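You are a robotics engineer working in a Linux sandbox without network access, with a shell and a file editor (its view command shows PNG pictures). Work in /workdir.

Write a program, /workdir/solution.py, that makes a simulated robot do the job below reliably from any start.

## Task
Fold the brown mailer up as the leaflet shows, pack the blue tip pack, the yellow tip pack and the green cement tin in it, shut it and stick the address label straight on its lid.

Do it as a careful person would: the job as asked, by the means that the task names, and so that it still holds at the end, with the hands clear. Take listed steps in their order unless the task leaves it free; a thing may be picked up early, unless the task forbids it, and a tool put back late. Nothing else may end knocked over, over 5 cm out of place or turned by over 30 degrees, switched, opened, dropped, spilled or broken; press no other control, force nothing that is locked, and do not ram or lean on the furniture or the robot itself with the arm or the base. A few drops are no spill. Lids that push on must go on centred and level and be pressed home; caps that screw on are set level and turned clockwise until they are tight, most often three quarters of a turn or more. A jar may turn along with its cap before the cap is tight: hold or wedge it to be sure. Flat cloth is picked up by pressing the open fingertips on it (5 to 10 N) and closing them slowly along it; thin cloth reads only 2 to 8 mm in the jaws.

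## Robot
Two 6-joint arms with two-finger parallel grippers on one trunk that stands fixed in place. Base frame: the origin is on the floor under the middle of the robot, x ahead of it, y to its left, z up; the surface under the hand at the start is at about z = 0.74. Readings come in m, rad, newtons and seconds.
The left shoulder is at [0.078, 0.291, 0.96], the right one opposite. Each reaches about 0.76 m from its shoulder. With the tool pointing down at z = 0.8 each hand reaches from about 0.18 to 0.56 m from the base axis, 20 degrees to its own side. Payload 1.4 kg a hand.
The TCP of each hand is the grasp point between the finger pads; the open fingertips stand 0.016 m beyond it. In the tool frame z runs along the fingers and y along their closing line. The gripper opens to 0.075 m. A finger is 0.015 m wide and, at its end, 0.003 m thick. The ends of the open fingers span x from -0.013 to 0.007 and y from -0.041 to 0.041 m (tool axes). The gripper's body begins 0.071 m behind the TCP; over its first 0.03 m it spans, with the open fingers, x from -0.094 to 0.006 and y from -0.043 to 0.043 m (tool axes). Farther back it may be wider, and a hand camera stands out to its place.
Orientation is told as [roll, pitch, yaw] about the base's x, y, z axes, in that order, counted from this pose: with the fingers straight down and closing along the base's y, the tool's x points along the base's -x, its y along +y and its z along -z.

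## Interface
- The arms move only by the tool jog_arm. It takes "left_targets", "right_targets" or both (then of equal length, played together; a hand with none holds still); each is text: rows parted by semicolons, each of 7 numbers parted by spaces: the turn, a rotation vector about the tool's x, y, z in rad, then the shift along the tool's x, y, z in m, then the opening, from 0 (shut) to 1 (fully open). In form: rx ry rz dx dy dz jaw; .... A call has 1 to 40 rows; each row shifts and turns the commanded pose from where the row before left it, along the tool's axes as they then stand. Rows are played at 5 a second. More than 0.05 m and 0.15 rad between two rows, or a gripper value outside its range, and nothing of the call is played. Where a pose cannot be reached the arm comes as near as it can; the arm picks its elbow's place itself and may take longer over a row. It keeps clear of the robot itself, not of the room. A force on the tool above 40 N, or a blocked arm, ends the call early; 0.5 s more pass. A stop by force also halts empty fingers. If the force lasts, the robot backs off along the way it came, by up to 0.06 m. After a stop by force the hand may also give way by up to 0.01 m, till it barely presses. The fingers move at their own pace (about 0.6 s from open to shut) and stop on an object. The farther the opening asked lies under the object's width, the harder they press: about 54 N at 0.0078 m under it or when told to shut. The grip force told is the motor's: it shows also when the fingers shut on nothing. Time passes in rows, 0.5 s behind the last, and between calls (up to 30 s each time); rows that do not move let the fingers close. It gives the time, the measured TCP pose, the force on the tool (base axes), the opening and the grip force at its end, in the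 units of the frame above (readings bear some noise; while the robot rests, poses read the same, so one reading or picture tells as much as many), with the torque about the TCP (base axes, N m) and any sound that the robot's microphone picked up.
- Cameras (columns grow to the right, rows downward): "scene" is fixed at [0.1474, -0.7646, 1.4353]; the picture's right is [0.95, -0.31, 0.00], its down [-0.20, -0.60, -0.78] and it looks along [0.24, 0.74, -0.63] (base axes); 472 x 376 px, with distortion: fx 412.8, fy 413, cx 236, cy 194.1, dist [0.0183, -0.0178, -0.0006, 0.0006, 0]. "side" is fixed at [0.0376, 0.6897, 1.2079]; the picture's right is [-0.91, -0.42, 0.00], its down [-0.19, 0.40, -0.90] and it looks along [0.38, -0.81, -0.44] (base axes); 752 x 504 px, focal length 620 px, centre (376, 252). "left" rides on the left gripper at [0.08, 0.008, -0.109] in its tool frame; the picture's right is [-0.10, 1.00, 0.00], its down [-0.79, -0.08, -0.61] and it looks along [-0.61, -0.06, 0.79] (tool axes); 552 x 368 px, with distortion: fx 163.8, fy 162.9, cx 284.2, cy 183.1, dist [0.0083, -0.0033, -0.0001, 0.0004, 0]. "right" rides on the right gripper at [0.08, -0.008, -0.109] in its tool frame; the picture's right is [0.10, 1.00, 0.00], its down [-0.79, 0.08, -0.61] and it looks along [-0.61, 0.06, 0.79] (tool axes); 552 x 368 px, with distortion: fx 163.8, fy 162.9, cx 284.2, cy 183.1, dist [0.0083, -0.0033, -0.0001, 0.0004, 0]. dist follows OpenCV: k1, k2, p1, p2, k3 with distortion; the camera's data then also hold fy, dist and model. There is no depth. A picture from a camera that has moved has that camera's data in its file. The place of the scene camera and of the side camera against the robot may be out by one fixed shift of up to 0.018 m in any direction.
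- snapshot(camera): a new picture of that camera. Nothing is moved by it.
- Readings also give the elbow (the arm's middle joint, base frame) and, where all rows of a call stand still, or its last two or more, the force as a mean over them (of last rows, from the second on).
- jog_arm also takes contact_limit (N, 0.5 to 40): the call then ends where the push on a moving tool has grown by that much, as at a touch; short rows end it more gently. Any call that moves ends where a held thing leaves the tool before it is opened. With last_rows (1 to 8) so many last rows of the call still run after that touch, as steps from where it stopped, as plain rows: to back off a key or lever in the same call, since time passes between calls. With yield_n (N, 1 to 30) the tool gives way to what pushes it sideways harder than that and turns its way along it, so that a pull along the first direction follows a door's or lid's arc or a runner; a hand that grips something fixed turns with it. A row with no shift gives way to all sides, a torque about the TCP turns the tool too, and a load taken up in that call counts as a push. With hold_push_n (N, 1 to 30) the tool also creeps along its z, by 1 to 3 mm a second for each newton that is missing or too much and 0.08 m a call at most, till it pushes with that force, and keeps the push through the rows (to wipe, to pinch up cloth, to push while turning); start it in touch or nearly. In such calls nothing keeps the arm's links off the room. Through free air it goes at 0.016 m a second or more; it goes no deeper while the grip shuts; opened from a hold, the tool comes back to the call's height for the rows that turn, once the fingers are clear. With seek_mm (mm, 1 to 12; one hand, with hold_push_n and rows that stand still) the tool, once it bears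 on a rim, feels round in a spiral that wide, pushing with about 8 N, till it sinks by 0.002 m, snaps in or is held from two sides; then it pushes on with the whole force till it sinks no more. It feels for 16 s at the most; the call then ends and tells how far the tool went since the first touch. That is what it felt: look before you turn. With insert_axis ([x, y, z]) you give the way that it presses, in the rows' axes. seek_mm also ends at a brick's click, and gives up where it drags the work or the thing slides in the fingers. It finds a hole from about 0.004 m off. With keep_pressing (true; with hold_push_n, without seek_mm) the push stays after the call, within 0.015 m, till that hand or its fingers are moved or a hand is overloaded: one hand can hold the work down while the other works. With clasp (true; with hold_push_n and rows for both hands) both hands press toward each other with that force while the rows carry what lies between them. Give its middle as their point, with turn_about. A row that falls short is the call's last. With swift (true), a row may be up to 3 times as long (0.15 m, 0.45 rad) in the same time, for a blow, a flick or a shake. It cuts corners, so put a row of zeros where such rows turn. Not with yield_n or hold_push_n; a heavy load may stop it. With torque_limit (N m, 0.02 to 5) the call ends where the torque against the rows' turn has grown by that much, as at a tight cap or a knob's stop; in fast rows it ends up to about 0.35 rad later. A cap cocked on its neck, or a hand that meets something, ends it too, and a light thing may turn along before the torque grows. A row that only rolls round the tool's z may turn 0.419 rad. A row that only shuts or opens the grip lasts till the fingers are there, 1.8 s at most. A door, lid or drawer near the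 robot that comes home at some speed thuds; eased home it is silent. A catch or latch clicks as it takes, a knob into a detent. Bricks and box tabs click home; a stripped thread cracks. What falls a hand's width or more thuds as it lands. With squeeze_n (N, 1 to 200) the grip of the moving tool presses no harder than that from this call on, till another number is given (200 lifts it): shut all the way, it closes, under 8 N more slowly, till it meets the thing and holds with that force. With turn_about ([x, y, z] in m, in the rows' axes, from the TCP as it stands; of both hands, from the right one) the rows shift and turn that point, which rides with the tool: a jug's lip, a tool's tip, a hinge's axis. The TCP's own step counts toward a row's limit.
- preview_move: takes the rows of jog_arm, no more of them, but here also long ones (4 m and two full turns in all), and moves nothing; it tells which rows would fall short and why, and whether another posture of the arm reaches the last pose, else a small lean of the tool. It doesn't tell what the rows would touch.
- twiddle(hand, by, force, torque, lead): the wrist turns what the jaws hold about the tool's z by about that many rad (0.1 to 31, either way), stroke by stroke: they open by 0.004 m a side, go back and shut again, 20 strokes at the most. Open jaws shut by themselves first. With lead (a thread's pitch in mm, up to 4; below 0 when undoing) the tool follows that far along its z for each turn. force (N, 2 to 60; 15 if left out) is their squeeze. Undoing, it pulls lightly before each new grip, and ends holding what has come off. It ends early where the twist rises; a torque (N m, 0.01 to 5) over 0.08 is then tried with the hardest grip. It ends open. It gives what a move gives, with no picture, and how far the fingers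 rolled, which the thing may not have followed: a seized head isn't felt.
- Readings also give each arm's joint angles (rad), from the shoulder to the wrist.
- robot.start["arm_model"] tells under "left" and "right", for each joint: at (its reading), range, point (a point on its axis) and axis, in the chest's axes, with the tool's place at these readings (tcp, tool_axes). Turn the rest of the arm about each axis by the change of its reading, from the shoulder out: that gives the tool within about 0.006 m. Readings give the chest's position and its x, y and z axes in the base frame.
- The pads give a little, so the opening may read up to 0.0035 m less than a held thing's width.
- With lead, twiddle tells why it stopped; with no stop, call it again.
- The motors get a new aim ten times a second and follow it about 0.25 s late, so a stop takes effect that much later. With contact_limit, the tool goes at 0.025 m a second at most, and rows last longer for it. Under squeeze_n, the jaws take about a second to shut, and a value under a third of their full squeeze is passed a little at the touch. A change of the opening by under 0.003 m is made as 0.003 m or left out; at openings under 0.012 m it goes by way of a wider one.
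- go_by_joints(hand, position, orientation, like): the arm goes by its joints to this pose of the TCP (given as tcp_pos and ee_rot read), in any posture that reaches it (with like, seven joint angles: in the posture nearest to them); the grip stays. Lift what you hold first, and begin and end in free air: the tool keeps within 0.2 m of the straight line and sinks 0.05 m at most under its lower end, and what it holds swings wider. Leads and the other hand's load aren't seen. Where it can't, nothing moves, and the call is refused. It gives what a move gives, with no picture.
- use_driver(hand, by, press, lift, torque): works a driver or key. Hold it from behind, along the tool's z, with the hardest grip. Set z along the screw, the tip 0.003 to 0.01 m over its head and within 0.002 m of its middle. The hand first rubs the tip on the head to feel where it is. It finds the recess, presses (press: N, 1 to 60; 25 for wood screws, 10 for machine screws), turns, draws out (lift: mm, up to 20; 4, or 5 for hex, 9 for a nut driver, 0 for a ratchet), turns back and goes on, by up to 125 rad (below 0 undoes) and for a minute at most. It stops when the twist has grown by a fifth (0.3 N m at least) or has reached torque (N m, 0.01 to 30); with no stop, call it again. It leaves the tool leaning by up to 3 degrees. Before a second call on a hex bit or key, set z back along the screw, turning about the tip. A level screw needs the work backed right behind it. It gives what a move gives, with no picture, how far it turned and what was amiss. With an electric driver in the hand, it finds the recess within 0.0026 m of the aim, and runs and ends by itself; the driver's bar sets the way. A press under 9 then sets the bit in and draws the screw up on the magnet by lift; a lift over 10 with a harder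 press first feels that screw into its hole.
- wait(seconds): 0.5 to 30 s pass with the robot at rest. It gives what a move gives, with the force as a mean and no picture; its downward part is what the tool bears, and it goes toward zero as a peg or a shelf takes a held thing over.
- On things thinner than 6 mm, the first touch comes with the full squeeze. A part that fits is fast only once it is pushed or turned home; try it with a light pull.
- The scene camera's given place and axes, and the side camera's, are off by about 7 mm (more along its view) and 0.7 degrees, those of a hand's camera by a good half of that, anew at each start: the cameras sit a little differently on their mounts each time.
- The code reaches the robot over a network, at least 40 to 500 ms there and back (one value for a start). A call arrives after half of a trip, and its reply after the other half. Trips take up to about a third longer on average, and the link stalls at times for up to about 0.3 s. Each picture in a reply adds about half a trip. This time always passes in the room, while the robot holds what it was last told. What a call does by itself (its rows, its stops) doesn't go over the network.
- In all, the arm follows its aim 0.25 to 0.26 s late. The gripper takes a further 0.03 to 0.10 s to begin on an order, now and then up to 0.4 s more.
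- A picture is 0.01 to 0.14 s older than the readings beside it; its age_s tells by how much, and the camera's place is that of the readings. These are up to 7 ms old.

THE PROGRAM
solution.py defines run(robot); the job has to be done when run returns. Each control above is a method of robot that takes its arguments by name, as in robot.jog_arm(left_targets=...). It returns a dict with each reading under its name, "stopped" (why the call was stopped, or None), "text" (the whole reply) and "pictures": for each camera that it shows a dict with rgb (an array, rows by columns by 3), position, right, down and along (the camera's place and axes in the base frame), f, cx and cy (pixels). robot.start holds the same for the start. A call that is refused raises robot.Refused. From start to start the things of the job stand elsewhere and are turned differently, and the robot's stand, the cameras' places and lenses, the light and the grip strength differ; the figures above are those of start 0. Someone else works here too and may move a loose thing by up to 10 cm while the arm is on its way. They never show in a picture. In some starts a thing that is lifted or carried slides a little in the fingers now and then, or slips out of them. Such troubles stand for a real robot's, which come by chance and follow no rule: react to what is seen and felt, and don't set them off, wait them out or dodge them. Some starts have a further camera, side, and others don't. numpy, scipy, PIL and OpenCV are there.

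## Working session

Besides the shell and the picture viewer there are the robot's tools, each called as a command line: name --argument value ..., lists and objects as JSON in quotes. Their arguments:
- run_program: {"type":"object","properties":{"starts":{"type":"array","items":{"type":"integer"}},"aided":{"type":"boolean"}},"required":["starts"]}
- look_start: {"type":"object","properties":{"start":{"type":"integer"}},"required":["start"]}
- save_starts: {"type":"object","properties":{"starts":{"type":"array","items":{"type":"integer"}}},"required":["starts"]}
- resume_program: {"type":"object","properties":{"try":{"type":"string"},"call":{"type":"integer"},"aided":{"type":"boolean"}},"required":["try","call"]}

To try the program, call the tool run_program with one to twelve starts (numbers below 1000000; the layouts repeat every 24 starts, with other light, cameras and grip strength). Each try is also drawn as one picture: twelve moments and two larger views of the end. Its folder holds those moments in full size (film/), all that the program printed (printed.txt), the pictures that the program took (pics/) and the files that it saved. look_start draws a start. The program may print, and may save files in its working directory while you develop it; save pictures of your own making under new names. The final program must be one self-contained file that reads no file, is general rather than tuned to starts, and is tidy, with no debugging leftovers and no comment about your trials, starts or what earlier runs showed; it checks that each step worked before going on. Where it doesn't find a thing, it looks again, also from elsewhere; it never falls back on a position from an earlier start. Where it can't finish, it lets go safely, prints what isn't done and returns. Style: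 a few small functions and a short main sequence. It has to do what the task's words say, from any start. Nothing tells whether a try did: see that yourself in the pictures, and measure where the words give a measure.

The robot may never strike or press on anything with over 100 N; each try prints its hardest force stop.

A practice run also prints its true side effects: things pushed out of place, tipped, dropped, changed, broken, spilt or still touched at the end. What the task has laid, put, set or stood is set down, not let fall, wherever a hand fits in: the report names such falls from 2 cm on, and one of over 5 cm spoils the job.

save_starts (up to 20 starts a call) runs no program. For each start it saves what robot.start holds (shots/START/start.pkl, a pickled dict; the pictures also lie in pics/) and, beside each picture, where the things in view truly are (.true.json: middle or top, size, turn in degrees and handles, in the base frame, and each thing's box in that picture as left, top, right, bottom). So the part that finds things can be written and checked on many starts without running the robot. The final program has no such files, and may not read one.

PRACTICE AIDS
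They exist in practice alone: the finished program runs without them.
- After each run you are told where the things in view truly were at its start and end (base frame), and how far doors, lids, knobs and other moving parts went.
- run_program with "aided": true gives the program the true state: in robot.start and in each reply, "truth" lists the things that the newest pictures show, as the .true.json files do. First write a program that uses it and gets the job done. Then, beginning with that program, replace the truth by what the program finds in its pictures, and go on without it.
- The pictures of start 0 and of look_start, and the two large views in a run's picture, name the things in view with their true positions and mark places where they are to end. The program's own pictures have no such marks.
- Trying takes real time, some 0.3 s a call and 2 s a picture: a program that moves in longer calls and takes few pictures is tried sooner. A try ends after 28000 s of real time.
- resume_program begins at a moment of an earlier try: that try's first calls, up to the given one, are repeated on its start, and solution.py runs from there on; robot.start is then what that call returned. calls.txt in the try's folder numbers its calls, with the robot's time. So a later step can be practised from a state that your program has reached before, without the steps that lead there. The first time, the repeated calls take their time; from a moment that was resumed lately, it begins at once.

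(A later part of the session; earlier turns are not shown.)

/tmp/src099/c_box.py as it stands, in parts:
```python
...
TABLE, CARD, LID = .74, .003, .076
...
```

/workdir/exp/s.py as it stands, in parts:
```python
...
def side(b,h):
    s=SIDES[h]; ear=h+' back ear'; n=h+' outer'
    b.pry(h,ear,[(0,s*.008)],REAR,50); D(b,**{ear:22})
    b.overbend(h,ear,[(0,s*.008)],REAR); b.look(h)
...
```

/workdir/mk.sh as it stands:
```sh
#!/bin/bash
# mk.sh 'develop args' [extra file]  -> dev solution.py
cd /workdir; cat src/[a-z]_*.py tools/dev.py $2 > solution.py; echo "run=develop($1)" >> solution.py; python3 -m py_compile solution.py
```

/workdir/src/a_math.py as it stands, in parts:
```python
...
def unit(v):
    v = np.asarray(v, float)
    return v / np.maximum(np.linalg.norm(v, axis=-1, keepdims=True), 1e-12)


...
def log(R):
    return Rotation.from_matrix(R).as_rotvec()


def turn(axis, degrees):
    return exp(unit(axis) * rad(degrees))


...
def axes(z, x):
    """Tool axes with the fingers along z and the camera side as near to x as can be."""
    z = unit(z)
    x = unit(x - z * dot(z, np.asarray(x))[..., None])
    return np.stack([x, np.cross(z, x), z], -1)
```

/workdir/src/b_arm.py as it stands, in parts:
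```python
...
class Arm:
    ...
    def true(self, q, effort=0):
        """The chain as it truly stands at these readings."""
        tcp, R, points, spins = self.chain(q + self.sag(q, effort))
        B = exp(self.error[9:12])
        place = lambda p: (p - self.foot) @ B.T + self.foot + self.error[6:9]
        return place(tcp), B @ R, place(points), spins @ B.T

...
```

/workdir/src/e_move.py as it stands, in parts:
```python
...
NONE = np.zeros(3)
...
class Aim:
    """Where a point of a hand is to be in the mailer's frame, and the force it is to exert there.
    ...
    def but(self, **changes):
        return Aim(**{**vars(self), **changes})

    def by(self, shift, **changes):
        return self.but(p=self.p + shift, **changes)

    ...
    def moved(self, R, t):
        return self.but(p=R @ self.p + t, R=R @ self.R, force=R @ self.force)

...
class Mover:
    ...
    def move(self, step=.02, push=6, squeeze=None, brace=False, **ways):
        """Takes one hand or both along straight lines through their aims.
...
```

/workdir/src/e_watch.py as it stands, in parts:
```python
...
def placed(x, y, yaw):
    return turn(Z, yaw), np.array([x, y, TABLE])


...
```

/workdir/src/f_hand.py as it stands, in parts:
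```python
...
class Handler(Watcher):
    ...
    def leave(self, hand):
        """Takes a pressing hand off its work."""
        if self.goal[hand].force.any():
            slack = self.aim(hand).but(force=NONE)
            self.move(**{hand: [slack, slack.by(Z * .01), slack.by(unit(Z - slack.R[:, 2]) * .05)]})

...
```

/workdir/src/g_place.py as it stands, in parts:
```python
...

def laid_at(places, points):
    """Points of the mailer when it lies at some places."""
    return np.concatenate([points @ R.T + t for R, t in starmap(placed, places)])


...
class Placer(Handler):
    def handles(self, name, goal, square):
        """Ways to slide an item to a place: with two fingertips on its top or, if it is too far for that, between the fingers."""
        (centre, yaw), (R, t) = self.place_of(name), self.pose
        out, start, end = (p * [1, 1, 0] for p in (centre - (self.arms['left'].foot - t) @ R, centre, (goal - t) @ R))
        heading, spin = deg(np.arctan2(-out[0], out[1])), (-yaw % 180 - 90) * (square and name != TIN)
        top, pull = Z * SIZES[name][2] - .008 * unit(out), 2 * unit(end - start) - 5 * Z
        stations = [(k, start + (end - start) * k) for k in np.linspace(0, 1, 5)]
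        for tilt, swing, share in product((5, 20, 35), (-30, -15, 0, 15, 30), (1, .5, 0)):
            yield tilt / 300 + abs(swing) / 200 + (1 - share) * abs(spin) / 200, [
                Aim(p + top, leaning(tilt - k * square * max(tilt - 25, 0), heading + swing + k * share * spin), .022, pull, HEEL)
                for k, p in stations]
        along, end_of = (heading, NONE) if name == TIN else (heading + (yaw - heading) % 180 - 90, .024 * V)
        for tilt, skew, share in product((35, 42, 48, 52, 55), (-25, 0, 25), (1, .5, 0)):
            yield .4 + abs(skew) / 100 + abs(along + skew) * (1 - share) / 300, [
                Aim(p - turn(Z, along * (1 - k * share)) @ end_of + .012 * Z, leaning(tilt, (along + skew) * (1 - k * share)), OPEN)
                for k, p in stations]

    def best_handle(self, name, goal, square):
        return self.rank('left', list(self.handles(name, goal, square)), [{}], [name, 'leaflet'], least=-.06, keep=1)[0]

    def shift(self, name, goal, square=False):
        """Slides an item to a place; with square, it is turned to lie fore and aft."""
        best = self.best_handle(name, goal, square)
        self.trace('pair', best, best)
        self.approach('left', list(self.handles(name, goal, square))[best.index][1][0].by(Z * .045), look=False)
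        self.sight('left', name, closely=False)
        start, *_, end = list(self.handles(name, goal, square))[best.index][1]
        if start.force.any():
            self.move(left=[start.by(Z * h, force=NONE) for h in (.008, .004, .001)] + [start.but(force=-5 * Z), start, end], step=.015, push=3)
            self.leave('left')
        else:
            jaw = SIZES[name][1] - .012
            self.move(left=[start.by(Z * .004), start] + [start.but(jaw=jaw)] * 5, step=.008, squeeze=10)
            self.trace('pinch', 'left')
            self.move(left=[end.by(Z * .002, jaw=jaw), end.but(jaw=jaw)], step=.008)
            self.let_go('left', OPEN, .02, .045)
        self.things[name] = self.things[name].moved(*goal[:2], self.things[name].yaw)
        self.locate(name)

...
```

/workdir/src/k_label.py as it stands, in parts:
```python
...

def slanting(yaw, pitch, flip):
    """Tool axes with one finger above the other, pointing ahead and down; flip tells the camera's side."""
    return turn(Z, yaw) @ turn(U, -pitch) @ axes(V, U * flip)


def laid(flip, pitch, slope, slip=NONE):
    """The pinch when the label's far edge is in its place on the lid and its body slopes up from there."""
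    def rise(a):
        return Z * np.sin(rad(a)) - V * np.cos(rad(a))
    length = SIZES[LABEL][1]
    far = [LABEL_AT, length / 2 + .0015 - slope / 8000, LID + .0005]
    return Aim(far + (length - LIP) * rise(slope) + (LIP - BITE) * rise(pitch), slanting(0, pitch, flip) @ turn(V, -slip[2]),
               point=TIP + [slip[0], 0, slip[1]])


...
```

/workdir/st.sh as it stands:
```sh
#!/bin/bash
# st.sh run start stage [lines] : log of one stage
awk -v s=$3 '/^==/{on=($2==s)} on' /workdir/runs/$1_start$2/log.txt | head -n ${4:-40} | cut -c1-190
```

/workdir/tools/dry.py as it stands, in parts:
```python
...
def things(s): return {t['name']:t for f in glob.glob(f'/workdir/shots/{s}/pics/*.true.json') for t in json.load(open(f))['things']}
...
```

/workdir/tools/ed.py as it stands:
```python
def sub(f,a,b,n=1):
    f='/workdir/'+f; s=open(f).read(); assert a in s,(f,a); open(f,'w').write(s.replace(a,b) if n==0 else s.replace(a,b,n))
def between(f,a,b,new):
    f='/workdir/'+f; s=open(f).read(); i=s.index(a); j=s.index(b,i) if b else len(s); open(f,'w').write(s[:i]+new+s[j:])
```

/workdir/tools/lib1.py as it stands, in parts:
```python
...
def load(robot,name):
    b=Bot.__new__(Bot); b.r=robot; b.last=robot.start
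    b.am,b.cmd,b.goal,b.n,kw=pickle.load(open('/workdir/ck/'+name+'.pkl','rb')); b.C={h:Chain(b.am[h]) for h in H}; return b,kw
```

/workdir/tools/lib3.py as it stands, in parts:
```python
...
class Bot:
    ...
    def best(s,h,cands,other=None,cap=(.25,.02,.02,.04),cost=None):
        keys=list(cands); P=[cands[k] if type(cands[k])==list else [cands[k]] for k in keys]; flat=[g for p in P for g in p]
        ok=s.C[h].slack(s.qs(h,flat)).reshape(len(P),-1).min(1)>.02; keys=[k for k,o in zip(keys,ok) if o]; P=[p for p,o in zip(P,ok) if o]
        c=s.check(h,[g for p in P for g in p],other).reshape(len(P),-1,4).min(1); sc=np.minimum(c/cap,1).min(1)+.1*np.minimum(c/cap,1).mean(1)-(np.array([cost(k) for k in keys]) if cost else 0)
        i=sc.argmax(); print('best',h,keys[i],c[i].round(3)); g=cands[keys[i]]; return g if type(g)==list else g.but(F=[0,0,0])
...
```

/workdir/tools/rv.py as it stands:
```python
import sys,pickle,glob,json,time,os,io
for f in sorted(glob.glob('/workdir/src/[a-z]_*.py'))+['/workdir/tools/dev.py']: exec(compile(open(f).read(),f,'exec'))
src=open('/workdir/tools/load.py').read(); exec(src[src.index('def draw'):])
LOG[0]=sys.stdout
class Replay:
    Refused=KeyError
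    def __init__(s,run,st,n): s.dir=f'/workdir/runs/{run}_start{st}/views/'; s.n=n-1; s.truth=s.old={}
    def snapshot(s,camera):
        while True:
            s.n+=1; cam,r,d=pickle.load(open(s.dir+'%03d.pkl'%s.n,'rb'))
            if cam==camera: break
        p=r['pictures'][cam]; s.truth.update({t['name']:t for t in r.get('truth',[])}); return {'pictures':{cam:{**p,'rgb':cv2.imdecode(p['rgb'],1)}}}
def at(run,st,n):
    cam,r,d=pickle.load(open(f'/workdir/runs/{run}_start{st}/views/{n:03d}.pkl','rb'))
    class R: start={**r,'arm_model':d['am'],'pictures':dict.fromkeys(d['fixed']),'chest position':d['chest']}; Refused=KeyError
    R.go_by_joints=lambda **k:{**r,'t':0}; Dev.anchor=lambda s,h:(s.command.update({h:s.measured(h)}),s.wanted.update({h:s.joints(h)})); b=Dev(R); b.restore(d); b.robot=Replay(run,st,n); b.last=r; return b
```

```bash
cd /workdir; cat > /tmp/e.py <<'EOF'
from ed import *
f='src/k_label.py'
between(f,"def slanting(","def laid(","")
f='src/g_place.py'
sub(f,"def laid_at(",'''def slanting(yaw, pitch, flip):
    """Tool axes with one finger above the other, pointing ahead and down; flip tells the camera's side."""
    return turn(Z, yaw) @ turn(U, -pitch) @ axes(V, U * flip)


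def laid_at(''')
sub(f,"if it is too far for that, between the fingers.","if it is too far for that, with one.")
between(f,"        along, end_of = ","    def best_handle",'''        top += Z * CARD - .004 * unit(out)
        for pitch, swing, flip in product((20, 28, 36), (-15, 0, 15), (-1, 1)):
            turns = [slanting(heading + swing, pitch + k * (60 - pitch), flip) for k, _ in stations]
            yield .4 + abs(swing) / 200 - pitch / 300, [Aim(p + top, R, .05, pull, finger=-np.sign(R[2, 1])) for (_, p), R in zip(stations, turns)]

''')
between(f,"        start, *_, end = list(","        self.things[name] = self.things[name].moved(*goal",'''        start, *way = list(self.handles(name, goal, square))[best.index][1]
        self.move(left=[start.by(Z * h, force=NONE) for h in (.008, .004, .001)] + [start.but(force=-5 * Z), start, *way], step=.015, push=3)
        self.leave('left')
''')
EOF
PYTHONPATH=tools python3 /tmp/e.py; python3 - <<'EOF'
import json,glob
for s in range(24):
    T={}
    for f in glob.glob(f'/workdir/shots/{s}/pics/*.true.json'):
        d=json.load(open(f)); d=d if isinstance(d,list) else d.get('things',d)
        for t in d: T[t['name']]=t
    print(s,*['%s %.2f %.2f %d;'%(n[:3],*T[n]['centre'][:2],T[n]['yaw']) for n in T if n.endswith(('pack','tin')) and ((T[n]['centre'][0]-.06)**2+(T[n]['centre'][1]-.3)**2)**.5>.6],end=' | ')
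EOF
./mk.sh "source='131',stage=15,stop=16,peek=1,tries=2"
```

```text
0 | 1 | 2 gre 0.65 0.05 116; | 3 | 4 | 5 | 6 gre 0.71 0.12 29; | 7 blu 0.74 0.28 151; | 8 gre 0.68 0.14 -163; | 9 yel 0.67 0.17 11; | 10 | 11 | 12 | 13 yel 0.68 0.19 -80; | 14 gre 0.76 0.34 -170; | 15 | 16 | 17 yel 0.75 0.35 0; gre 0.69 0.24 -110; bro 0.43 -0.62 90; | 18 gre 0.69 0.35 -35; bro 0.39 -0.62 90; | 19 | 20 | 21 | 22 | 23 | 
```

resume_program --try "131_start86" --call 467 --aided true

```text
start 86: the program ran to its end; ended at 789 s after 31 calls; force stops 0; side effects: none; picture: runs/136_start86/film.png
truly, at the start (base frame, m): brown mailer middle [0.392, 0.033, 0.741], turned -65.0 degrees; blue tip pack middle [0.456, 0.353, 0.749], turned 115.0 degrees; brown mailer inside top [0.396, 0.035, 0.743], turned -65.0 degrees; yellow tip pack middle [0.653, 0.331, 0.749], turned -21.0 degrees; green cement tin middle [0.76, 0.339, 0.748], turned -170.0 degrees; address label middle [0.598, -0.198, 0.815], turned -81.0 degrees; brown mailer left inner wall middle [0.303, 0.228, 0.741], turned to 0.0 degrees (shut 90.0, open 0.0); brown mailer left wall top middle [0.319, 0.192, 0.741], turned to 0.0 degrees (shut 90.0, open 0.0); brown mailer left outer wall middle [0.336, 0.156, 0.741], turned to -0.0 degrees (shut 90.0, open 0.0); brown mailer front wall middle [0.308, -0.005, 0.741], turned to -0.0 degrees (shut 90.0, open 0.0); brown mailer left back ear middle [0.425, 0.181, 0.741], turned to 0.0 degrees (shut 90.0, open 0.0); brown mailer left front ear middle [0.259, 0.104, 0.741], turned to -0.0 degrees (shut 90.0, open 0.0); brown mailer right front ear middle [0.359, -0.114, 0.741], turned to -0.0 degrees (shut 90.0, open 0.0); brown mailer left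 lid wing middle [0.512, 0.213, 0.741], turned to 0.0 degrees (shut 90.0, open 0.0); brown mailer right outer wall middle [0.448, -0.09, 0.741], turned to -0.0 degrees (shut 90.0, open 0.0); brown mailer right wall top middle [0.465, -0.126, 0.741], turned to 0.0 degrees (shut 90.0, open 0.0)
truly, at the end (base frame, m): brown mailer middle [0.403, -0.002, 0.741], turned -89.0 degrees; blue tip pack middle [0.403, -0.035, 0.752], turned -179.0 degrees; brown mailer inside top [0.407, -0.002, 0.743], turned -89.0 degrees; yellow tip pack middle [0.402, 0.035, 0.752], turned 0.0 degrees; green cement tin middle [0.404, -0.003, 0.769], turned -171.0 degrees; address label middle [0.598, -0.198, 0.815], turned -81.0 degrees; brown mailer lid middle [0.462, -0.001, 0.869], turned to -1.3 degrees (shut 90.0, open 0.0); brown mailer front wall middle [0.346, -0.003, 0.778], turned to 89.3 degrees (shut 90.0, open 0.0); brown mailer right wall top middle [0.404, -0.097, 0.814], turned to 91.5 degrees (shut 90.0, open 0.0); brown mailer back wall middle [0.46, -0.001, 0.778], turned to 89.2 degrees (shut 90.0, open 0.0); brown mailer left wall top middle [0.401, 0.093, 0.815], turned to 90.2 degrees (shut 90.0, open 0.0); brown mailer right inner wall middle [0.404, -0.093, 0.778], turned to 87.9 degrees (shut 90.0, open 0.0); brown mailer right outer wall middle [0.404, -0.1, 0.778], turned to 89.6 degrees (shut 90.0, open 0.0); brown mailer left inner wall middle [0.401, 0.09, 0.779], turned to 89.3 degrees (shut 90.0, open 0.0); brown mailer tuck flap middle [0.465, -0.001, 0.957], turned to -0.0 degrees (shut 90.0, open 0.0); brown mailer right back ear middle [0.436, -0.096, 0.777], turned to 89.5 degrees (shut 90.0, open 0.0)
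truly, parts that move: brown mailer left inner wall turns from 90 (shut) to 0 (open) degrees: 0 at the start, 0 to 136.9 on the way, 89.3 at the end; brown mailer left wall top turns from 90 (shut) to 0 (open) degrees: 0 at the start, -1.8 to 94.9 on the way, 90.2 at the end; brown mailer left outer wall turns from 90 (shut) to 0 (open) degrees: -0 at the start, -0 to 90.4 on the way, 89.6 at the end; brown mailer front wall turns from 90 (shut) to 0 (open) degrees: -0 at the start, -0 to 138.2 on the way, 89.3 at the end; brown mailer left back ear turns from 90 (shut) to 0 (open) degrees: 0 at the start, 0 to 172 on the way, 89.5 at the end; brown mailer left front ear turns from 90 (shut) to 0 (open) degrees: -0 at the start, -5.8 to 156.2 on the way, 89.5 at the end; brown mailer right front ear turns from 90 (shut) to 0 (open) degrees: -0 at the start, -6.7 to 156.5 on the way, 89.5 at the end; brown mailer left lid wing turns from 90 (shut) to 0 (open) degrees: 0 at the start, 0 to 0.8 on the way, 0.7 at the end
```

```bash
cd /workdir; cat runs/136_start86/log.txt | cut -c1-150
```

```text
== 16 pack green cement tin call 467 t 737.6
  found gct 0.52 [757 341] 0 err [0 -1] -9.6
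  pair 60 60 0.31 [25 104 18 322] 0.31 [25 104 18 322] [99]
  found gct 0.33 [753 341] 0 err [-4 -1] -9.6
  found gct 0.34 [392 222] 0 err [1 0] -8.6
  look 481 ls q0.94 n135 [400 -1] -88.6 err[1 -1] 0.8 
  found gct 0.40 [390 220] 0 err [-2 -1] -8.6
  pinch 485 l [-222 -8 6] d[0 -3 -1] F[0 0 0] w54.6 | [403 -2 741] -89 tilt0 
  look 489 l q0.93 n206 [400 -1] -89.0 err[0 -1] 0.5 
  look 491 l q0.96 n164 [401 2] -88.8 err[1 1] 0.6 
  pinch 491 l [2 -4 84] d[0 -1 -4] F[0 0 1] w54.6 | [403 -2 741] -89 tilt0 
  down 493 l [-3 -6 27] d[-3 -4 -1] F[0 1 -2] w54.6 | [403 -2 741] -89 tilt0 
  pair 26 0 0.51 [126 99 15 183] 0.46 [237 123 184 142] [122]
  look 497 l q0.88 n86 [399 1] -88.4 err[0 0] 1.1 
  inside green cement tin 0.14155405405405405
STOP 498
```

```bash
cd /workdir; cat src/h_fold.py
```

```text
# ---------------------------------------------------------------- folding

BEHIND = .017
ON_BASE = [(abs(u) * 2, (u, v)) for u, v in product((-.06, -.03, 0, .03, .06), (-.02, .01, .04))]
ON_BACK = [(abs(u) * 2, (u, .1)) for u in (-.06, -.04, -.02, 0, .02, .04, .06)]
NEAR_FRONT = [(abs(u + .03) * 2, (u, v)) for u, v in product((-.07, -.05, -.03), (-.035, -.015))]
NEAR_BACK = [(abs(u) * 2 + (v < .06) * .05, (u, v)) for u, v in product((-.07, -.05, -.03, 0, .03, .05, .07), (.035, .09))]
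AROUND_BACK = [(abs(u) * 2 + .1, (u, v)) for u, v in product((-.06, -.04, .04, .06), (-.01, .15, .19))]
MIDDLE = [(abs(u) * 2 + abs(v) * 3, (u, v)) for u, v in product((-.06, -.03, 0, .03, .06), (0, .02))]


def pad_on(name, angles, along, flip, tilt, angle, lean, depth=0., jaw=.03):
    """The pad of the rear finger behind a flap's free edge, its tip reaching by depth past that edge."""
    hinge, axis, way, up = crease(name, angles, 0)
    out, face = crease(name, angles, angle)[2:]
    leaning = turn(-axis, lean)
    R = leaning @ turn(way, tilt) @ axes(-up, axis * flip)
    corner = TIP - .006 * U * np.sign(np.round(R[:, 0] @ leaning @ up, 3))
    down = -leaning @ up if face @ leaning @ up > 0 else -out
    edge = hinge + axis * along + out * PANELS[name].reach() - face * CARD / 2
    return Aim(edge + depth * down, R, jaw, point=corner, finger=np.sign(R[:, 1] @ way))


def pads_along(name, angles, alongs, fuss=1):
    """Places along a flap's edge and turns of the hand, with their costs."""
    return [(cost + fuss * abs(tilt) / 300, partial(pad_on, name, dict(angles), along, flip, tilt))
            for (cost, along), flip, tilt in product(alongs, (1, -1), (0, -12, 12, -24, 24, -36, 36))]


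def sweeping(pad, angle, lean=25):
    """A pad on the back of a flap that stands at this angle."""
    aim = pad(angle, np.interp(angle, [15, 60, 120, 165], [lean, 20, 5, 3]), .013)
    return aim.by(Z * max(.002 - aim.p[2], 0))


def pinch_on(name, point, inward, flip, slant, angles):
    """Shut fingertips at a point of a panel, given on the flat blank; they point inward, turned by slant."""
    R, t = fold(angles)[name]
    return Aim(R @ [*point, CARD / 2] + t, R @ turn(Z, slant) @ axes(inward, np.cross(Z, inward) * flip))


def swung(grip, angle, weight=6):
    """A grip on a back ear, given for the upright wall, with the wall at this angle; it presses the base down."""
    aim = grip.turned(PANELS['back'].hinge, U, angle - 90)
    moment = np.interp(angle, [0, 15, 35], [0, .36, .22])
    under = np.array([aim.p[0], PANELS['back'].hinge[1] - moment / weight, aim.p[2]])
    return aim.on(aim.R.T @ (under - aim.tcp)).but(force=-weight * Z)


class Folder(Placer):
    upright = False

    def pry(self, hand, name, alongs, spots, angle):
        """Lifts a flap off the table by the friction of a pad on its edge, until its crease takes a set."""
        def at(pad, a):
            way, face = crease(name, flat, a)[2:]
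            return pad(a, 5 - .3 * a, jaw=.045).but(force=(-way + .3 * face * min(1, a / 14)) * push)
        flat, push = {}, 6.5
        pads, out = pads_along(name, flat, alongs, 6), crease(name, flat, 0)[2]
        pad = pads[self.team(hand, [(cost, [at(pad, 0), at(pad, angle)]) for cost, pad in pads],
                             [{name: 0}, {name: angle}], flap(name), spots, 4 * out)][1]
        start = pad(0, 5, jaw=.045)
        self.approach(hand, start.by(out * .01 + Z * .03))
        self.move(**{hand: [start.by(out * .006 + Z * .004), start.by(out * .005, force=-3 * Z)]}, step=.01, push=1.5)
        floor = Z * self.felt(hand).p[2]
        self.trace('floor', hand)
        ramp = (.004, 1, 1.5), (.002, 2, 1), (0, 3, 1), (0, 3, 10), (0, push, 10)
        self.move(**{hand: [start.by(floor + out * d, force=-inward * out - down * Z) for d, inward, down in ramp]}, push=1.5, brace=True)
        self.trace('seated', hand)
        self.move(**{hand: [at(pad, a).by(floor) for a in steps(0, angle, 3)]}, step=.006, push=1.5, brace=True)
        self.trace('pried', hand)
        end = self.aim(hand).but(force=NONE)
        self.move(**{hand: [end.by(out * .008), end.by(out * .03 + Z * .015)]}, brace=True)
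        self.check(flap(name)[-1], .55 * (angle - 11), 9)

    def get_behind(self, hand, at, start, out):
        behind = at(start).by(out * BEHIND)
        self.approach(hand, behind.by(Z * .04))
        self.move(**{hand: [behind, at(start)]}, step=.01)

    def overbend(self, hand, name, alongs, spots, angle):
        """Pushes a flap that stands off the table over onto its neighbour, and lets it come back upright."""
        start, out = self.angles[name], crease(name, self.angles, 0)[2]
        pads, marks = pads_along(name, self.angles, alongs), np.linspace(start, angle, 6)
        at = partial(sweeping, pads[self.team(hand, [(cost, [sweeping(pad, a) for a in marks]) for cost, pad in pads],
                                              [{name: a} for a in marks], flap(name), spots, 3 * out)][1])
        self.get_behind(hand, at, start, out)
        self.follow(hand, at, steps(start, angle, 14), 14)
        self.trace('over', hand)
        self.move(**{hand: [at(a) for a in steps(angle, angle * .44, 10)]}, brace=True)
        self.move(**{hand: at(angle * .44).by(out * .005 + Z * .04)})
        self.check(name, angle * .51, angle * .4)

    def start_front(self):
        """Gets a fingertip under the raised right front ear, lifts the front wall by the ear's root and sets the ear flat again."""
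        def at(pad, a):
            out, face = crease('front', {}, a)[2:]
            return pad(a, np.interp(a, [35, 85], [30, 8]), .008).but(
                force=-out * np.interp(a, [35, 67], [5.5, 0]) + face * np.interp(a, [0, 14, 40], [0, 4, 2.5]))

        def pinched(pad, a):
            hinge, axis = crease(ear, {'front': 85})[:2]
            return pad(85, 5, .015, CARD).on(TIP).by(.011 * U, jaw=0).turned(hinge, axis, a)
        ear, start, pads = 'right front ear', self.angles['front'], pads_along('front', {}, [(0, -.104)], 20)
        options = [(cost, [at(pad, 5), at(pad, 50), pinched(pad, -30)]) for cost, pad in pads]
        pad = pads[self.team('right', options, [{}, {'front': 50}, {'front': 85}], ['front', ear], NEAR_FRONT, -4 * V)][1]
        if start > 9:
            self.get_behind('right', lambda a: at(pad, a).but(force=NONE), start, -V)
        else:
            entry = pad(0, 30).by([.022, -.002, 0])
            self.approach('right', entry.by(-V * .006 + Z * .033))
            self.move(right=[entry.by(Z * .004), entry.but(force=-2 * Z)], step=.01, push=1)
            self.trace('floor', 'right')
            entry = entry.by(V * .009 + Z * (self.felt('right').p[2] - entry.p[2] + .0005))
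            self.move(right=[entry.but(force=2.5 * V), entry.by(-.021 * U, force=[-3, 3.5, 1])], step=.005, push=1, brace=True)
            self.trace('wedged', 'right')
        self.follow('right', partial(at, pad), [max(start, 5)] + [a for a in (12, 22, 35, 50, 67, 85) if a > start + 3], steer=0)
        self.move(right=[pinched(pad, 0).but(jaw=.02, force=2.5 * V), pinched(pad, 0).but(force=2 * V)], step=.006, squeeze=200, brace=True)
        self.grasped('right')
        eased = pinched(pad, -10)
        self.move(right=[eased, pinched(pad, -30), eased, eased.but(jaw=.04), eased.by(Z * .035, jaw=.04)])
        self.angles[ear] = 0
        self.check('front', 45, 15)

    def stand_front(self):
        ear = 'right front ear'
        self.settle()
        if self.angles['front'] < 9 and self.angles[ear] < 9:
            self.pry('right', ear, [(0, -.012), (.05, 0)], NEAR_FRONT, 42)
        if self.angles['front'] < 9 or self.angles[ear] > 9:
            self.start_front()
        if self.angles['front'] < 60:
            self.overbend('right', 'front', [(abs(u) * 2, u) for u in (-.07, -.05, -.03, .03, .05, .07)], ON_BASE, 148)

    def turn_front_ear(self, hand):
        """Pinches an ear of the standing front wall and turns it in, far past square, so that it stays in."""
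        def at(flip, slant, a):
            return pinch_on(ear, (SIDES[hand] * .128, -.111), V, flip, slant, {'front': self.angles['front'] + 5, ear: a})
        ear, far = hand + ' front ear', [(0, (-SIDES[hand] * u, v)) for u, v in ((.06, 0), (.06, .1), (.135, 0))]
        self.settle()
        start, wall = self.angles[ear], {'front': self.angles['front'] + 5}
        ways = list(product((1, -1), range(-30, 31, 10), (max(start, first) for first in (10, 22, 34))))
        options = [((abs(slant) + first) / 200, [at(flip, slant, a) for a in np.linspace(first, 157, 5)]) for flip, slant, first in ways]
        *way, first = ways[self.team(hand, options, [{**wall, ear: a} for a in np.linspace(start, 157, 5)], [ear, 'front'], far)]
        at = partial(at, *way)
        astride = at(first).but(p=at((start + first) / 2).p, jaw=.045)
        self.approach(hand, astride.by(-astride.R[:, 2] * .04))
        self.move(**{hand: [astride, at(first)]}, step=.01, squeeze=200)
        self.grasped(hand)
        self.move(**{hand: [at(a) for a in steps(first, 157, 10)]})
        self.trace('turned', hand)
        free = at(85).but(jaw=.025)
        self.move(**{hand: [at(a) for a in steps(157, 85, 10)] + [free, free.by(-free.R[:, 2] * .04)]})
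        self.check(ear, 82, 60)

    def stand_back_ear(self, hand):
        ear, alongs = hand + ' back ear', [(0, SIDES[hand] * .008)]
        self.settle()
        if self.angles[ear] < 9:
            self.pry(hand, ear, alongs, NEAR_BACK, 50)
        self.overbend(hand, ear, alongs, NEAR_BACK + AROUND_BACK, 176)

    def start_side(self, hand):
        """Raises an inner wall, pushes it upright, pinches it and lifts the outer wall by it."""
        def lifted(pad, a, upright=90):
            hinge = crease(top, {outer: a})[0]
            return pad(upright, 90 - upright, .018, CARD).on(TIP).by(hinge - PANELS[top].hinge, jaw=0)
        out, (outer, top, inner) = SIDES[hand] * U, flap(hand + ' outer')
        self.settle()
        if self.angles[outer] > 20:
            return
        if self.angles[top] + self.angles[inner] < 9:
            self.pry(hand, top, [(0, 0), (.1, .025), (.1, -.025)], MIDDLE, 55)
        start, pads = self.angles[outer] + self.angles[top] + self.angles[inner], pads_along(top, {}, [(0, 0)], 3)
        ways = [(cost + (25 - lean) / 60, pad, partial(sweeping, pad, lean=lean)) for (cost, pad), lean in product(pads, (25, 17, 10))]
        options = [(cost, [at(start).by(out * BEHIND), lifted(pad, 0), lifted(pad, 88)]) for cost, pad, at in ways]
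        states = [{}, {top: 90, inner: 0}, {outer: 88, top: 2, inner: 0}]
        pad, at = ways[self.team(hand, options, states, flap(outer), MIDDLE, 3 * out)][1:]
        self.get_behind(hand, at, start, out)
        self.follow(hand, at, steps(start, 88, 16))
        self.move(**{hand: [lifted(pad, 5).but(jaw=.015), lifted(pad, 5)]}, step=.01, squeeze=200, brace=True)
        self.grasped(hand)
        self.follow(hand, partial(lifted, pad), steps(5, 88, 14))
        end = lifted(pad, 50, 70)
        self.move(**{hand: [lifted(pad, 70, 80), end, end.but(jaw=.05), end.by(-end.R[:, 2] * .04, jaw=.05)]}, brace=True)
        self.angles.update({top: 4, inner: 19})
        self.check(outer, 39, 20)

    def raise_back(self, hand, angle):
        """Pinches a standing back ear, takes the back wall over from the other hand and swings it up to an angle.
        The ear may turn a little in the pinch, so the hand looks and makes up for that."""
        def at(tilt, splay, a):
            grip = Aim([s * .095, .034, .036], leaning(90 - start + tilt))
            return swung(grip.turned([s * .095, .0563, 0], s * Z, np.interp(a - start, [0, 25], [ajar, splay])), a)
        s, ear, start = SIDES[hand], hand + ' back ear', self.angles['back']
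        ajar, ways, marks = 90 - self.angles[ear], list(product(range(-15, 31, 5), (0, 8, 16, 22))), np.linspace(start, angle, 8)
        options = [((tilt + 2 * splay) / 200, [at(tilt, splay, a) for a in marks]) for tilt, splay in ways]
        way = ways[self.pick(hand, options, [{'back': a} for a in marks], [ear, 'back'])]
        self.pinch(hand, at(*way, start))
        if self.keeper:
            self.let_go(self.keeper, back=.04, up=.03)
        self.keeper = hand
        self.move(**{hand: [at(*way, a) for a in steps(start, angle, 4)]})
        self.trace('swung', hand)
        self.angles.update({'back': angle, ear: 90 - way[1] * .8})
        self.look(OTHER[hand], 'scene', spans={'back': (angle - 20, angle)})
        if self.angles['back'] < angle - 3:
            self.move(**{hand: [at(*way, a) for a in steps(angle, min(2 * angle - 1 - self.angles['back'], angle + 10), 4)]})
            self.trace('swung', hand)
            self.angles['back'] = angle

    def draw_walls(self, clamp):
        """The left hand draws the front wall upright with one fingertip on its ear, and sets the other tip on the back ear."""
        def edge(wall, point, angle):
            R, t = fold({**self.angles, wall: angle})[f'left {wall} ear']
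            return R @ [*point, CARD / 2] + t

        def at(lean, a, share=0., weight=4):
            span = edge('back', (-.122, .1256), 88) - front(88)
            x, y = turn(span, -lean) @ unit(np.cross(span, -Z)), unit(span)
            return Aim(front(a) + share * span, np.c_[x, y, np.cross(x, y)], norm(span) - CARD, -weight * Z,
                       TIP + V * norm(span) * (share - .5))
        front, start, leans = partial(edge, 'front', (-.139, -.1168)), self.angles['front'], (0, 6, 12, 18)
        options = [(lean / 100, [at(lean, a) for a in (start, 88)]) for lean in leans]
        at = partial(at, leans[self.pick('left', options, [{}, {'front': 88}], ['front', 'left front ear', 'left back ear'], clamp)])
        self.touch_down('left', at(start), push=2)
        self.trace('on', 'left')
        self.move(left=[at(a).but(force=V * .7 - 4 * Z) for a in steps(start, 88, 3)] + [at(88, .75, 12)], push=3)
        self.trace('both', 'left')
        if norm(self.felt('left').p - self.aim('left').p) > .008:
            raise Failed('the fingertips have missed the ears')
        self.angles.update(back=88, front=88)

    def stand_walls(self):
        """Brings front and back wall upright, and keeps them so by pinching both right ears where their ends meet.
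        One hand holds on all the while, or the lid's weight would tip the mailer over."""
        clamp = Aim([.097, .003, .028], leaning(31))
        if not self.keeper:
            self.settle()
            self.park('right')
        if self.angles['back'] < (75 if self.keeper == 'right' else 0 if self.keeper else 30):
            self.raise_back('left', max(self.angles['back'] + 3, 45))
        if self.keeper != 'right':
            self.raise_back('right', 88)
        self.draw_walls(clamp)
        self.keeper, slack = 'left', self.aim('right').on(TIP).but(force=NONE)
        self.move(right=[slack, slack.but(jaw=.03), clamp.but(jaw=.03), clamp], step=.012, squeeze=200)
        self.grasped('right')
        self.keeper = 'right'
        self.move(right=clamp.but(force=-13 * Z))
        self.let_go('left', self.goal['left'].jaw + .004)
        self.angles.update(dict.fromkeys(['right front ear', 'right back ear'], 89))
        self.look('left', *self.fixed, spans={'front': (60, 95), 'back': (40, 95)})
        if min(self.angles['front'], self.angles['back']) < 82 - 4 * self.attempt:
            raise Failed('the walls are not held upright')
        self.upright = True

    def roll(self, hand):
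        """Pushes a side flap up and over the ears, squeezes its inner wall against the outer one and presses it home."""
        def state(a):
            outer = min(a - bent, 90)
            top = np.interp(a - outer, [0, 90, 180], [0, 25, 70])
            return dict(zip(parts, (outer, top, a - outer - top)))

        def at(v, tilt, a):
            R, t = fold(state(a))[parts[2]]
            point = R @ [s * np.interp(a, [75, 110], [.234, .226]), palm(v, tilt).on(TIP).p[1], -np.interp(a, [150, 200], [.003, 0])] + t
            lean = np.interp(a, [60, 110, 190, 245], [35, 25, 20, 0])
            hand_axes = turn(s * V, lean) @ leaning(tilt)
            jaw = (np.interp(a, [166, 182, 200], [.12, .1, .098]) - s * point[0]) / np.cos(rad(lean))
            jaw = np.interp(a, [65, 115], [0, OPEN]) if a < 180 else jaw
            inward = -s * U * np.interp(a, [170, 190, 230, 250], [0, 1.5, 1.5, 0])
            return Aim(point, hand_axes, np.clip(jaw, 0, OPEN), inward, finger=-s * np.sign(hand_axes[0, 1]))

        def palm(v, tilt):
            return Aim([s * .095, v, .077], leaning(tilt), .013, point=PALM)
        s, parts, ears = SIDES[hand], flap(hand + ' outer'), [hand + ' front ear', hand + ' back ear']
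        bent = self.angles[parts[1]] + self.angles[parts[2]]
        start, ways = self.angles[parts[0]] + bent, list(product((-.034, -.038), (33, 37)))
        marks = np.linspace(start, 265, 8)
        options = [(tilt / 15 - 100 * v, [at(v, tilt, a) for a in marks] + [palm(v, tilt)]) for v, tilt in ways]
        way = ways[self.pick(hand, options, [state(a) for a in (*marks, 265)], parts + ears)]
        at = partial(at, *way)
        self.get_behind(hand, at, start, s * U)
        self.steady(OTHER[hand])
        self.angles.update(state(150))
        try:
            self.follow(hand, at, [a for a in steps(start, 180, 17) if start < 175] + [194, 208, 222, 236, 250], 20)
            self.move(**{hand: self.aim(hand).on(TIP).but(jaw=0, force=NONE)}, squeeze=200)
            self.grasped(hand, .005, .016)
            self.latch(hand, palm(*way).by(U * (self.felt(hand).p[0] - s * .095)))
        except Failed:
            reached = min(range(60, 251, 10), key=lambda a: norm(at(a).tcp - self.felt(hand).tcp))
            self.move(**{hand: [at(a) for a in steps(reached, min(reached, 120), 15)]})
            raise
        self.locked.update(dict.fromkeys(parts + ears + ['front', 'back'], 89.6))
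        self.angles.update(self.locked)

    def latch(self, hand, home):
        """Presses a rolled wall down with the palm while the fingers let it go and squeeze it in turn, till its tabs click."""
        light, firm, clicks = home.but(force=-9 * Z), home.but(force=V * 2 - 33 * Z), self.clicks
        prying = firm.turned(home.p, -SIDES[hand] * V, 7).but(force=firm.force)
        self.move(**{hand: [self.aim(hand).but(jaw=home.jaw), home.by(Z * .008), home.by(Z * .003), light]}, step=.005, push=5)
        for squeeze in 7, 25, 15, 25, 200, 7, 25:
            shut = [light] + [light.but(jaw=0)] * 6 + [firm.but(jaw=0)] * 2
            try:
                for way in shut, [prying.but(jaw=0)] + [prying.but(jaw=.017)] * 3:
                    self.move(**{hand: way}, push=4, squeeze=squeeze)
                    self.trace('press', hand)
                if self.clicks == clicks:
                    self.move(**{hand: [firm.but(jaw=.035)] * 2}, push=4)
                    self.trace('press', hand)
            except Failed:
                self.move(**{OTHER[hand]: self.aim(OTHER[hand]).but(force=-13 * Z)})
                if norm(self.felt(hand).on(PALM).p - home.p) > .04:
                    raise
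            if self.clicks > clicks:
                return self.move(**{hand: home.but(force=-13 * Z, jaw=0)}, squeeze=30)
        raise Failed(f'the {hand} wall has not clicked home')

    def keeps(self, hand):
        """Whether a hand that is to keep the mailer in shape still has card between its fingers."""
        return self.keeper == hand and .0008 < self.width(hand) < .016

    def close_side(self, hand):
        """Rolls a side wall in while the other hand holds the mailer down, and takes over from that hand."""
        self.move(**{OTHER[hand]: self.aim(OTHER[hand]).but(force=-13 * Z)})
        if self.locked:
            self.look(hand, 'scene', spans={hand + ' outer': (20, 70)})
        self.roll(hand)
        self.keeper = hand
        self.let_go(OTHER[hand], back=.08)

    def close_first_side(self):
        if self.keeper == 'right' and not self.keeps('right'):
            self.keeper, self.upright = None, False
        if not self.upright:
            self.stand_walls()
        if not self.locked:
            self.close_side('left')

    def close_last_side(self):
        if 'right outer' not in self.locked:
            if not self.keeps('left'):
                self.keeper = None
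                self.take_wall('left')
                self.keeper = 'left'
            self.close_side('right')
        self.keeper = None
        self.let_go('right', back=.08)
```

```bash
cd /workdir; ./st.sh 131 80 4 60 | cut -c1-140; echo; ./st.sh 131 84 4 22 | cut -c1-140; echo; ./st.sh 131 87 6 12 | cut -c1-140; echo; ./st.sh 131 87 16 12 | cut -c1-140
```

```text
== 4 stand_front call 96 t 153.0
  pair 0 130 0.79 [26 57 57 114] 1.04 [25 181 128 50] [41]
  look 99 l q0.99 n140 [416 -16] -91.5 err[-1 0] -0.7 
  look 102 r q0.97 n134 [417 -14] -91.3 err[0 1] -0.5 
  floor 103 r [155 -85 1] d[2 -2 1] F[0 0 -3] w45.4 
  seated 104 r [147 -81 1] d[-1 2 0] F[-7 0 -10] w45.9 
  pried 105 r [134 -81 38] d[-2 2 1] F[-6 0 -3] w45.9 
  look 109 lrs q0.98 n412 [417 -15] -91.3 err[0 0] -0.6 rfe17(18)
  pair 7 139 0.59 [20 24 41 191] 0.29 [22 185 12 29] [50]
  look 112 l q0.97 n130 [418 -14] -91.2 err[1 2] -0.5 
  look 115 r q0.97 n129 [418 -14] -91.4 err[1 2] -0.6 
  floor 116 r [129 -136 -3] d[3 -4 -3] F[0 -1 0] w30.2 
  wedged 117 r [125 -134 -5] d[20 -11 -2] F[-5 6 -1] w30.8 
  follow 85 r [106 -63 67] d[2 0 0] F[0 0 0] w30.2 
  pinch 124 r [113 -45 61] d[-2 16 1] F[0 -1 2] w0.0 
  FAILED 124 the right hand missed its grip
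  look 132 lrsS q0.97 n1071 [417 -15] -90.8 err[-1 1] -0.1 rfe13(14)
  look 136 lrsS q0.98 n1070 [417 -15] -90.8 err[-1 1] -0.1 
  found btp 0.38 [358 257] 31 err [1 1] -0.3
  found ytp 0.45 [566 213] 4 err [2 3] 1.5
  found gct 0.39 [691 134] 0 err [0 -3] -17.3
  pair 7 139 0.59 [20 24 41 190] 0.29 [22 184 12 34] [50]
  look 147 l q0.95 n133 [417 -17] -91.2 err[-1 -1] -0.4 
  look 150 r q0.96 n131 [418 -14] -90.8 err[0 1] -0.1 
  floor 151 r [128 -137 -4] d[2 -5 -4] F[0 0 -1] w30.0 
  wedged 152 r [125 -135 -5] d[20 -12 -1] F[-4 7 -3] w30.5 
  follow 85 r [104 -64 66] d[0 0 -1] F[0 0 1] w30.0 
  pinch 159 r [113 -47 63] d[-2 14 3] F[0 0 0] w0.0 
  FAILED 159 the right hand missed its grip
  look 167 lrsS q0.97 n1059 [419 -15] -90.1 err[-1 0] -0.3 
  look 171 lrsS q0.98 n1061 [419 -15] -90.1 err[-1 0] -0.3 
  found btp 0.47 [357 257] 31 err [0 1] -0.5
  found ytp 0.46 [565 213] 4 err [1 3] 1.4
  found gct 0.39 [690 135] 0 err [-1 -2] -17.3
  pair 7 139 0.58 [20 24 41 188] 0.29 [22 185 12 33] [49]
  look 182 l q0.94 n130 [418 -16] -90.3 err[-1 0] -0.6 
  look 185 r q0.97 n136 [419 -15] -90.0 err[0 1] -0.3 
  floor 186 r [129 -135 1] d[3 -3 1] F[0 1 -4] w30.0 
  wedged 187 r [109 -124 2] d[4 -1 0] F[-3 4 0] w30.2 
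  follow 85 r [111 -62 68] d[7 2 2] F[-1 3 0] w30.2 
  pinch 194 r [110 -58 68] d[-5 3 9] F[1 3 -4] w1.7 
  look 198 lrs q0.94 n436 [422 -15] -88.6 err[0 0] -0.8 FR43(44) rfe0(2)
  pair 5 189 0.22 [33 82 17 86] 0.51 [25 174 11 118] [45]
  look 202 l q0.99 n139 [421 -14] -88.6 err[0 0] -0.9 
  look 205 r q0.99 n132 [420 -13] -88.1 err[-1 2] -0.4 
  follow 148 r [70 -12 40] d[0 -6 6] F[-2 4 -6] w30.2 
  over 214 r [70 -12 40] d[0 -6 6] F[-2 4 -6] w30.2 
  look 219 lrs q0.98 n419 [421 -14] -88.4 err[-1 1] -0.7 FR71(73) rfe0(-3)

== 4 stand_front call 66 t 102.4
  pair 0 52 0.88 [26 60 57 108] 1.02 [25 149 142 80] [55]
  look 69 l q0.88 n140 [400 -82] -80.7 err[0 -2] 0.3 
  look 72 r q0.97 n146 [400 -80] -80.5 err[0 1] 0.5 
  floor 73 r [153 -86 -1] d[1 -3 -1] F[0 0 -1] w45.3 
  seated 74 r [146 -84 -3] d[-1 -1 -1] F[-6 0 -9] w45.9 
  pried 75 r [136 -83 31] d[1 0 -3] F[-7 0 0] w46.2 
  look 79 lrs q0.95 n411 [400 -82] -80.6 err[0 -1] 0.4 rfe13(14)
  pair 7 37 0.18 [20 24 41 188] 0.38 [19 124 27 155] [55]
  look 82 l q0.98 n162 [402 -80] -80.5 err[2 1] 0.6 
  look 85 r q0.96 n126 [402 -80] -80.4 err[3 1] 0.6 
  floor 86 r [125 -133 1] d[-1 -2 1] F[2 7 -12] w30.3 
  wedged 87 r [116 -121 5] d[11 2 4] F[-5 3 -1] w30.6 
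  follow 85 r [102 -65 65] d[-2 -1 -2] F[0 0 0] w30.3 
  pinch 94 r [112 -45 63] d[-3 16 3] F[0 0 0] w0.0 
  FAILED 94 the right hand missed its grip
  look 102 lrsS q0.91 n1014 [402 -80] -79.1 err[0 -1] -0.0 FR6(7)
  look 106 lrsS q0.91 n1017 [402 -80] -79.1 err[0 -1] -0.0 
  found btp 0.62 [392 237] 107 err [1 -2] 0.3
  found ytp 0.52 [577 240] 106 err [3 -3] 1.8
  found gct 0.48 [483 237] 0 err [1 -1] -45.0
  pair 7 109 0.18 [20 24 41 185] 0.17 [19 128 28 175] [38]

== 6 turn_front_ear left call 130 t 248.4
  pair 29 90 0.23 [80 62 35 123] 0.22 [22 222 22 80] [64]
  look 133 r q0.89 n212 [403 -11] -74.5 err[-1 3] 0.3 
  look 136 l q0.97 n178 [404 -13] -74.6 err[1 1] 0.2 
  pinch 137 l [-125 -55 56] d[-2 -5 -3] F[0 1 0] w0.0 
  FAILED 137 the left hand missed its grip
  look 145 lrsS q0.98 n930 [403 -13] -74.8 err[0 1] 0.1 FR58(59)
  look 149 lrsS q0.98 n931 [403 -13] -74.8 err[0 1] 0.1 
  found btp 0.56 [404 298] 4 err [-1 1] 0.5
  found ytp 0.50 [465 227] -2 err [-1 0] 0.4
  found gct 0.56 [575 288] 0 err [-1 2] -68.1
  pair 26 91 0.25 [73 56 27 111] 0.21 [22 220 22 79] [46]

== 16 pack green cement tin call 493 t 910.5
  found gct 0.60 [575 288] 0 err [0 1] -68.1
  found gct 0.50 [576 289] 0 err [1 2] -68.1
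  pinch 500 l [-288 190 4] d[1 -2 -3] F[0 -1 1] w46.0 | [396 -7 741] -89 tilt0 
  FAILED 501 the left hand missed its grip
  look 507 lrsS q0.95 n638 [394 -5] -89.0 err[1 1] -0.1 
  look 511 lrsS q0.95 n636 [394 -5] -89.0 err[1 0] -0.1 
  found gct 0.44 [479 317] 0 err [-1 1] -67.1
  found gct 0.51 [475 317] 0 err [-4 2] -67.1
  pinch 518 l [-321 85 6] d[0 -2 -1] F[0 0 0] w55.1 | [396 -7 741] -89 tilt0 
  look 522 l q0.99 n154 [394 -5] -89.0 err[1 0] -0.1 
  look 524 l q0.97 n190 [395 -3] -88.8 err[2 3] 0.1 
```

```bash
cd /workdir; python3 - <<'EOF'
import sys,glob,re,pickle
exec(open('/workdir/tools/rv.py').read())
for run in '127','131':
  for d in sorted(glob.glob(f'runs/{run}_start*')):
    try: c=pickle.load(open(d+'/ck3.pkl','rb'))
    except: continue
    L=open(d+'/log.txt').read(); sec=L.split('== 4 ')[1].split('== 5')[0]
    fl=re.findall(r'floor \d+ r (\[1[23]\d -13\d -?\d+\]).*?\n.*?wedged \d+ r (\[.*?\])',sec)
    R,t=placed(*c['state'][48:51])
    print(d[-2:],'edge %.3f'%c['edge'],np.round(c['state'][48:51],3),'entry x %.3f'%(R@[.126,-.135,0]+t)[0],fl[:3],'FAILED' in sec)
EOF
```

```text
66 edge 0.294 [  0.42   0.06 -81.26] entry x 0.303 [('[127 -133 2]', '[113 -124 4]')] False
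67 edge 0.191 [  0.39  -0.03 -91.62] entry x 0.254 [('[128 -133 2]', '[116 -124 3]')] False
68 edge 0.203 [  0.39  -0.   -88.61] entry x 0.262 [('[128 -133 2]', '[109 -125 2]')] False
69 edge 0.148 [  0.39  -0.03 -84.47] entry x 0.270 [('[128 -133 1]', '[115 -123 3]')] False
70 edge 0.188 [  0.39  -0.01 -93.17] entry x 0.249 [('[126 -132 2]', '[119 -125 3]')] False
71 edge 0.290 [  0.44  -0.03 -88.4 ] entry x 0.305 [('[127 -134 1]', '[117 -124 3]')] False
72 edge 0.156 [  0.4   -0.01 -89.  ] entry x 0.263 [('[126 -133 1]', '[115 -125 2]')] False
73 edge 0.164 [  0.39  -0.09 -91.2 ] entry x 0.252 [('[127 -132 2]', '[111 -122 4]')] False
74 edge 0.219 [  0.39  -0.03 -90.86] entry x 0.257 [('[129 -135 1]', '[114 -124 2]')] False
75 edge 0.265 [  0.41  -0.1  -88.7 ] entry x 0.275 [('[127 -133 1]', '[109 -123 2]')] False
76 edge 0.255 [  0.4    0.01 -86.4 ] entry x 0.272 [('[127 -133 1]', '[117 -125 2]')] False
77 edge 0.165 [  0.39  -0.01 -92.06] entry x 0.254 [('[128 -134 2]', '[118 -123 4]')] False
78 edge 0.293 [  0.44  -0.02 -89.14] entry x 0.303 [('[127 -133 2]', '[114 -124 3]')] False
79 edge 0.306 [  0.45  -0.02 -88.05] entry x 0.316 [('[129 -136 -4]', '[118 -125 -2]')] False
80 edge 0.272 [  0.42  -0.01 -91.32] entry x 0.280 [('[129 -136 -3]', '[125 -134 -5]'), ('[128 -137 -4]', '[125 -135 -5]'), ('[129 -135 1]', '[109 -124 2]')] True
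81 edge 0.298 [  0.45  -0.13 -88.62] entry x 0.313 [('[124 -133 2]', '[111 -125 2]')] False
82 edge 0.198 [  0.39  -0.02 -87.56] entry x 0.260 [('[128 -133 3]', '[116 -124 4]')] False
83 edge 0.269 [  0.41  -0.02 -91.99] entry x 0.276 [('[127 -133 2]', '[115 -124 3]')] False
84 edge 0.274 [  0.4   -0.08 -80.62] entry x 0.288 [('[125 -133 1]', '[116 -121 5]'), ('[126 -134 1]', '[114 -117 6]')] True
85 edge 0.209 [  0.39  -0.02 -87.41] entry x 0.263 [('[128 -135 1]', '[117 -123 2]')] False
86 edge 0.221 [  0.39   0.03 -87.4 ] entry x 0.262 [('[127 -136 -4]', '[115 -124 -2]')] False
87 edge 0.250 [  0.4   -0.01 -77.63] entry x 0.295 [('[127 -134 1]', '[113 -126 2]')] False
88 edge 0.190 [  0.39   0.11 -91.58] entry x 0.253 [('[127 -135 2]', '[118 -125 2]')] False
89 edge 0.290 [  0.44   0.01 -91.16] entry x 0.298 [('[128 -135 -5]', '[113 -125 -6]')] False
```

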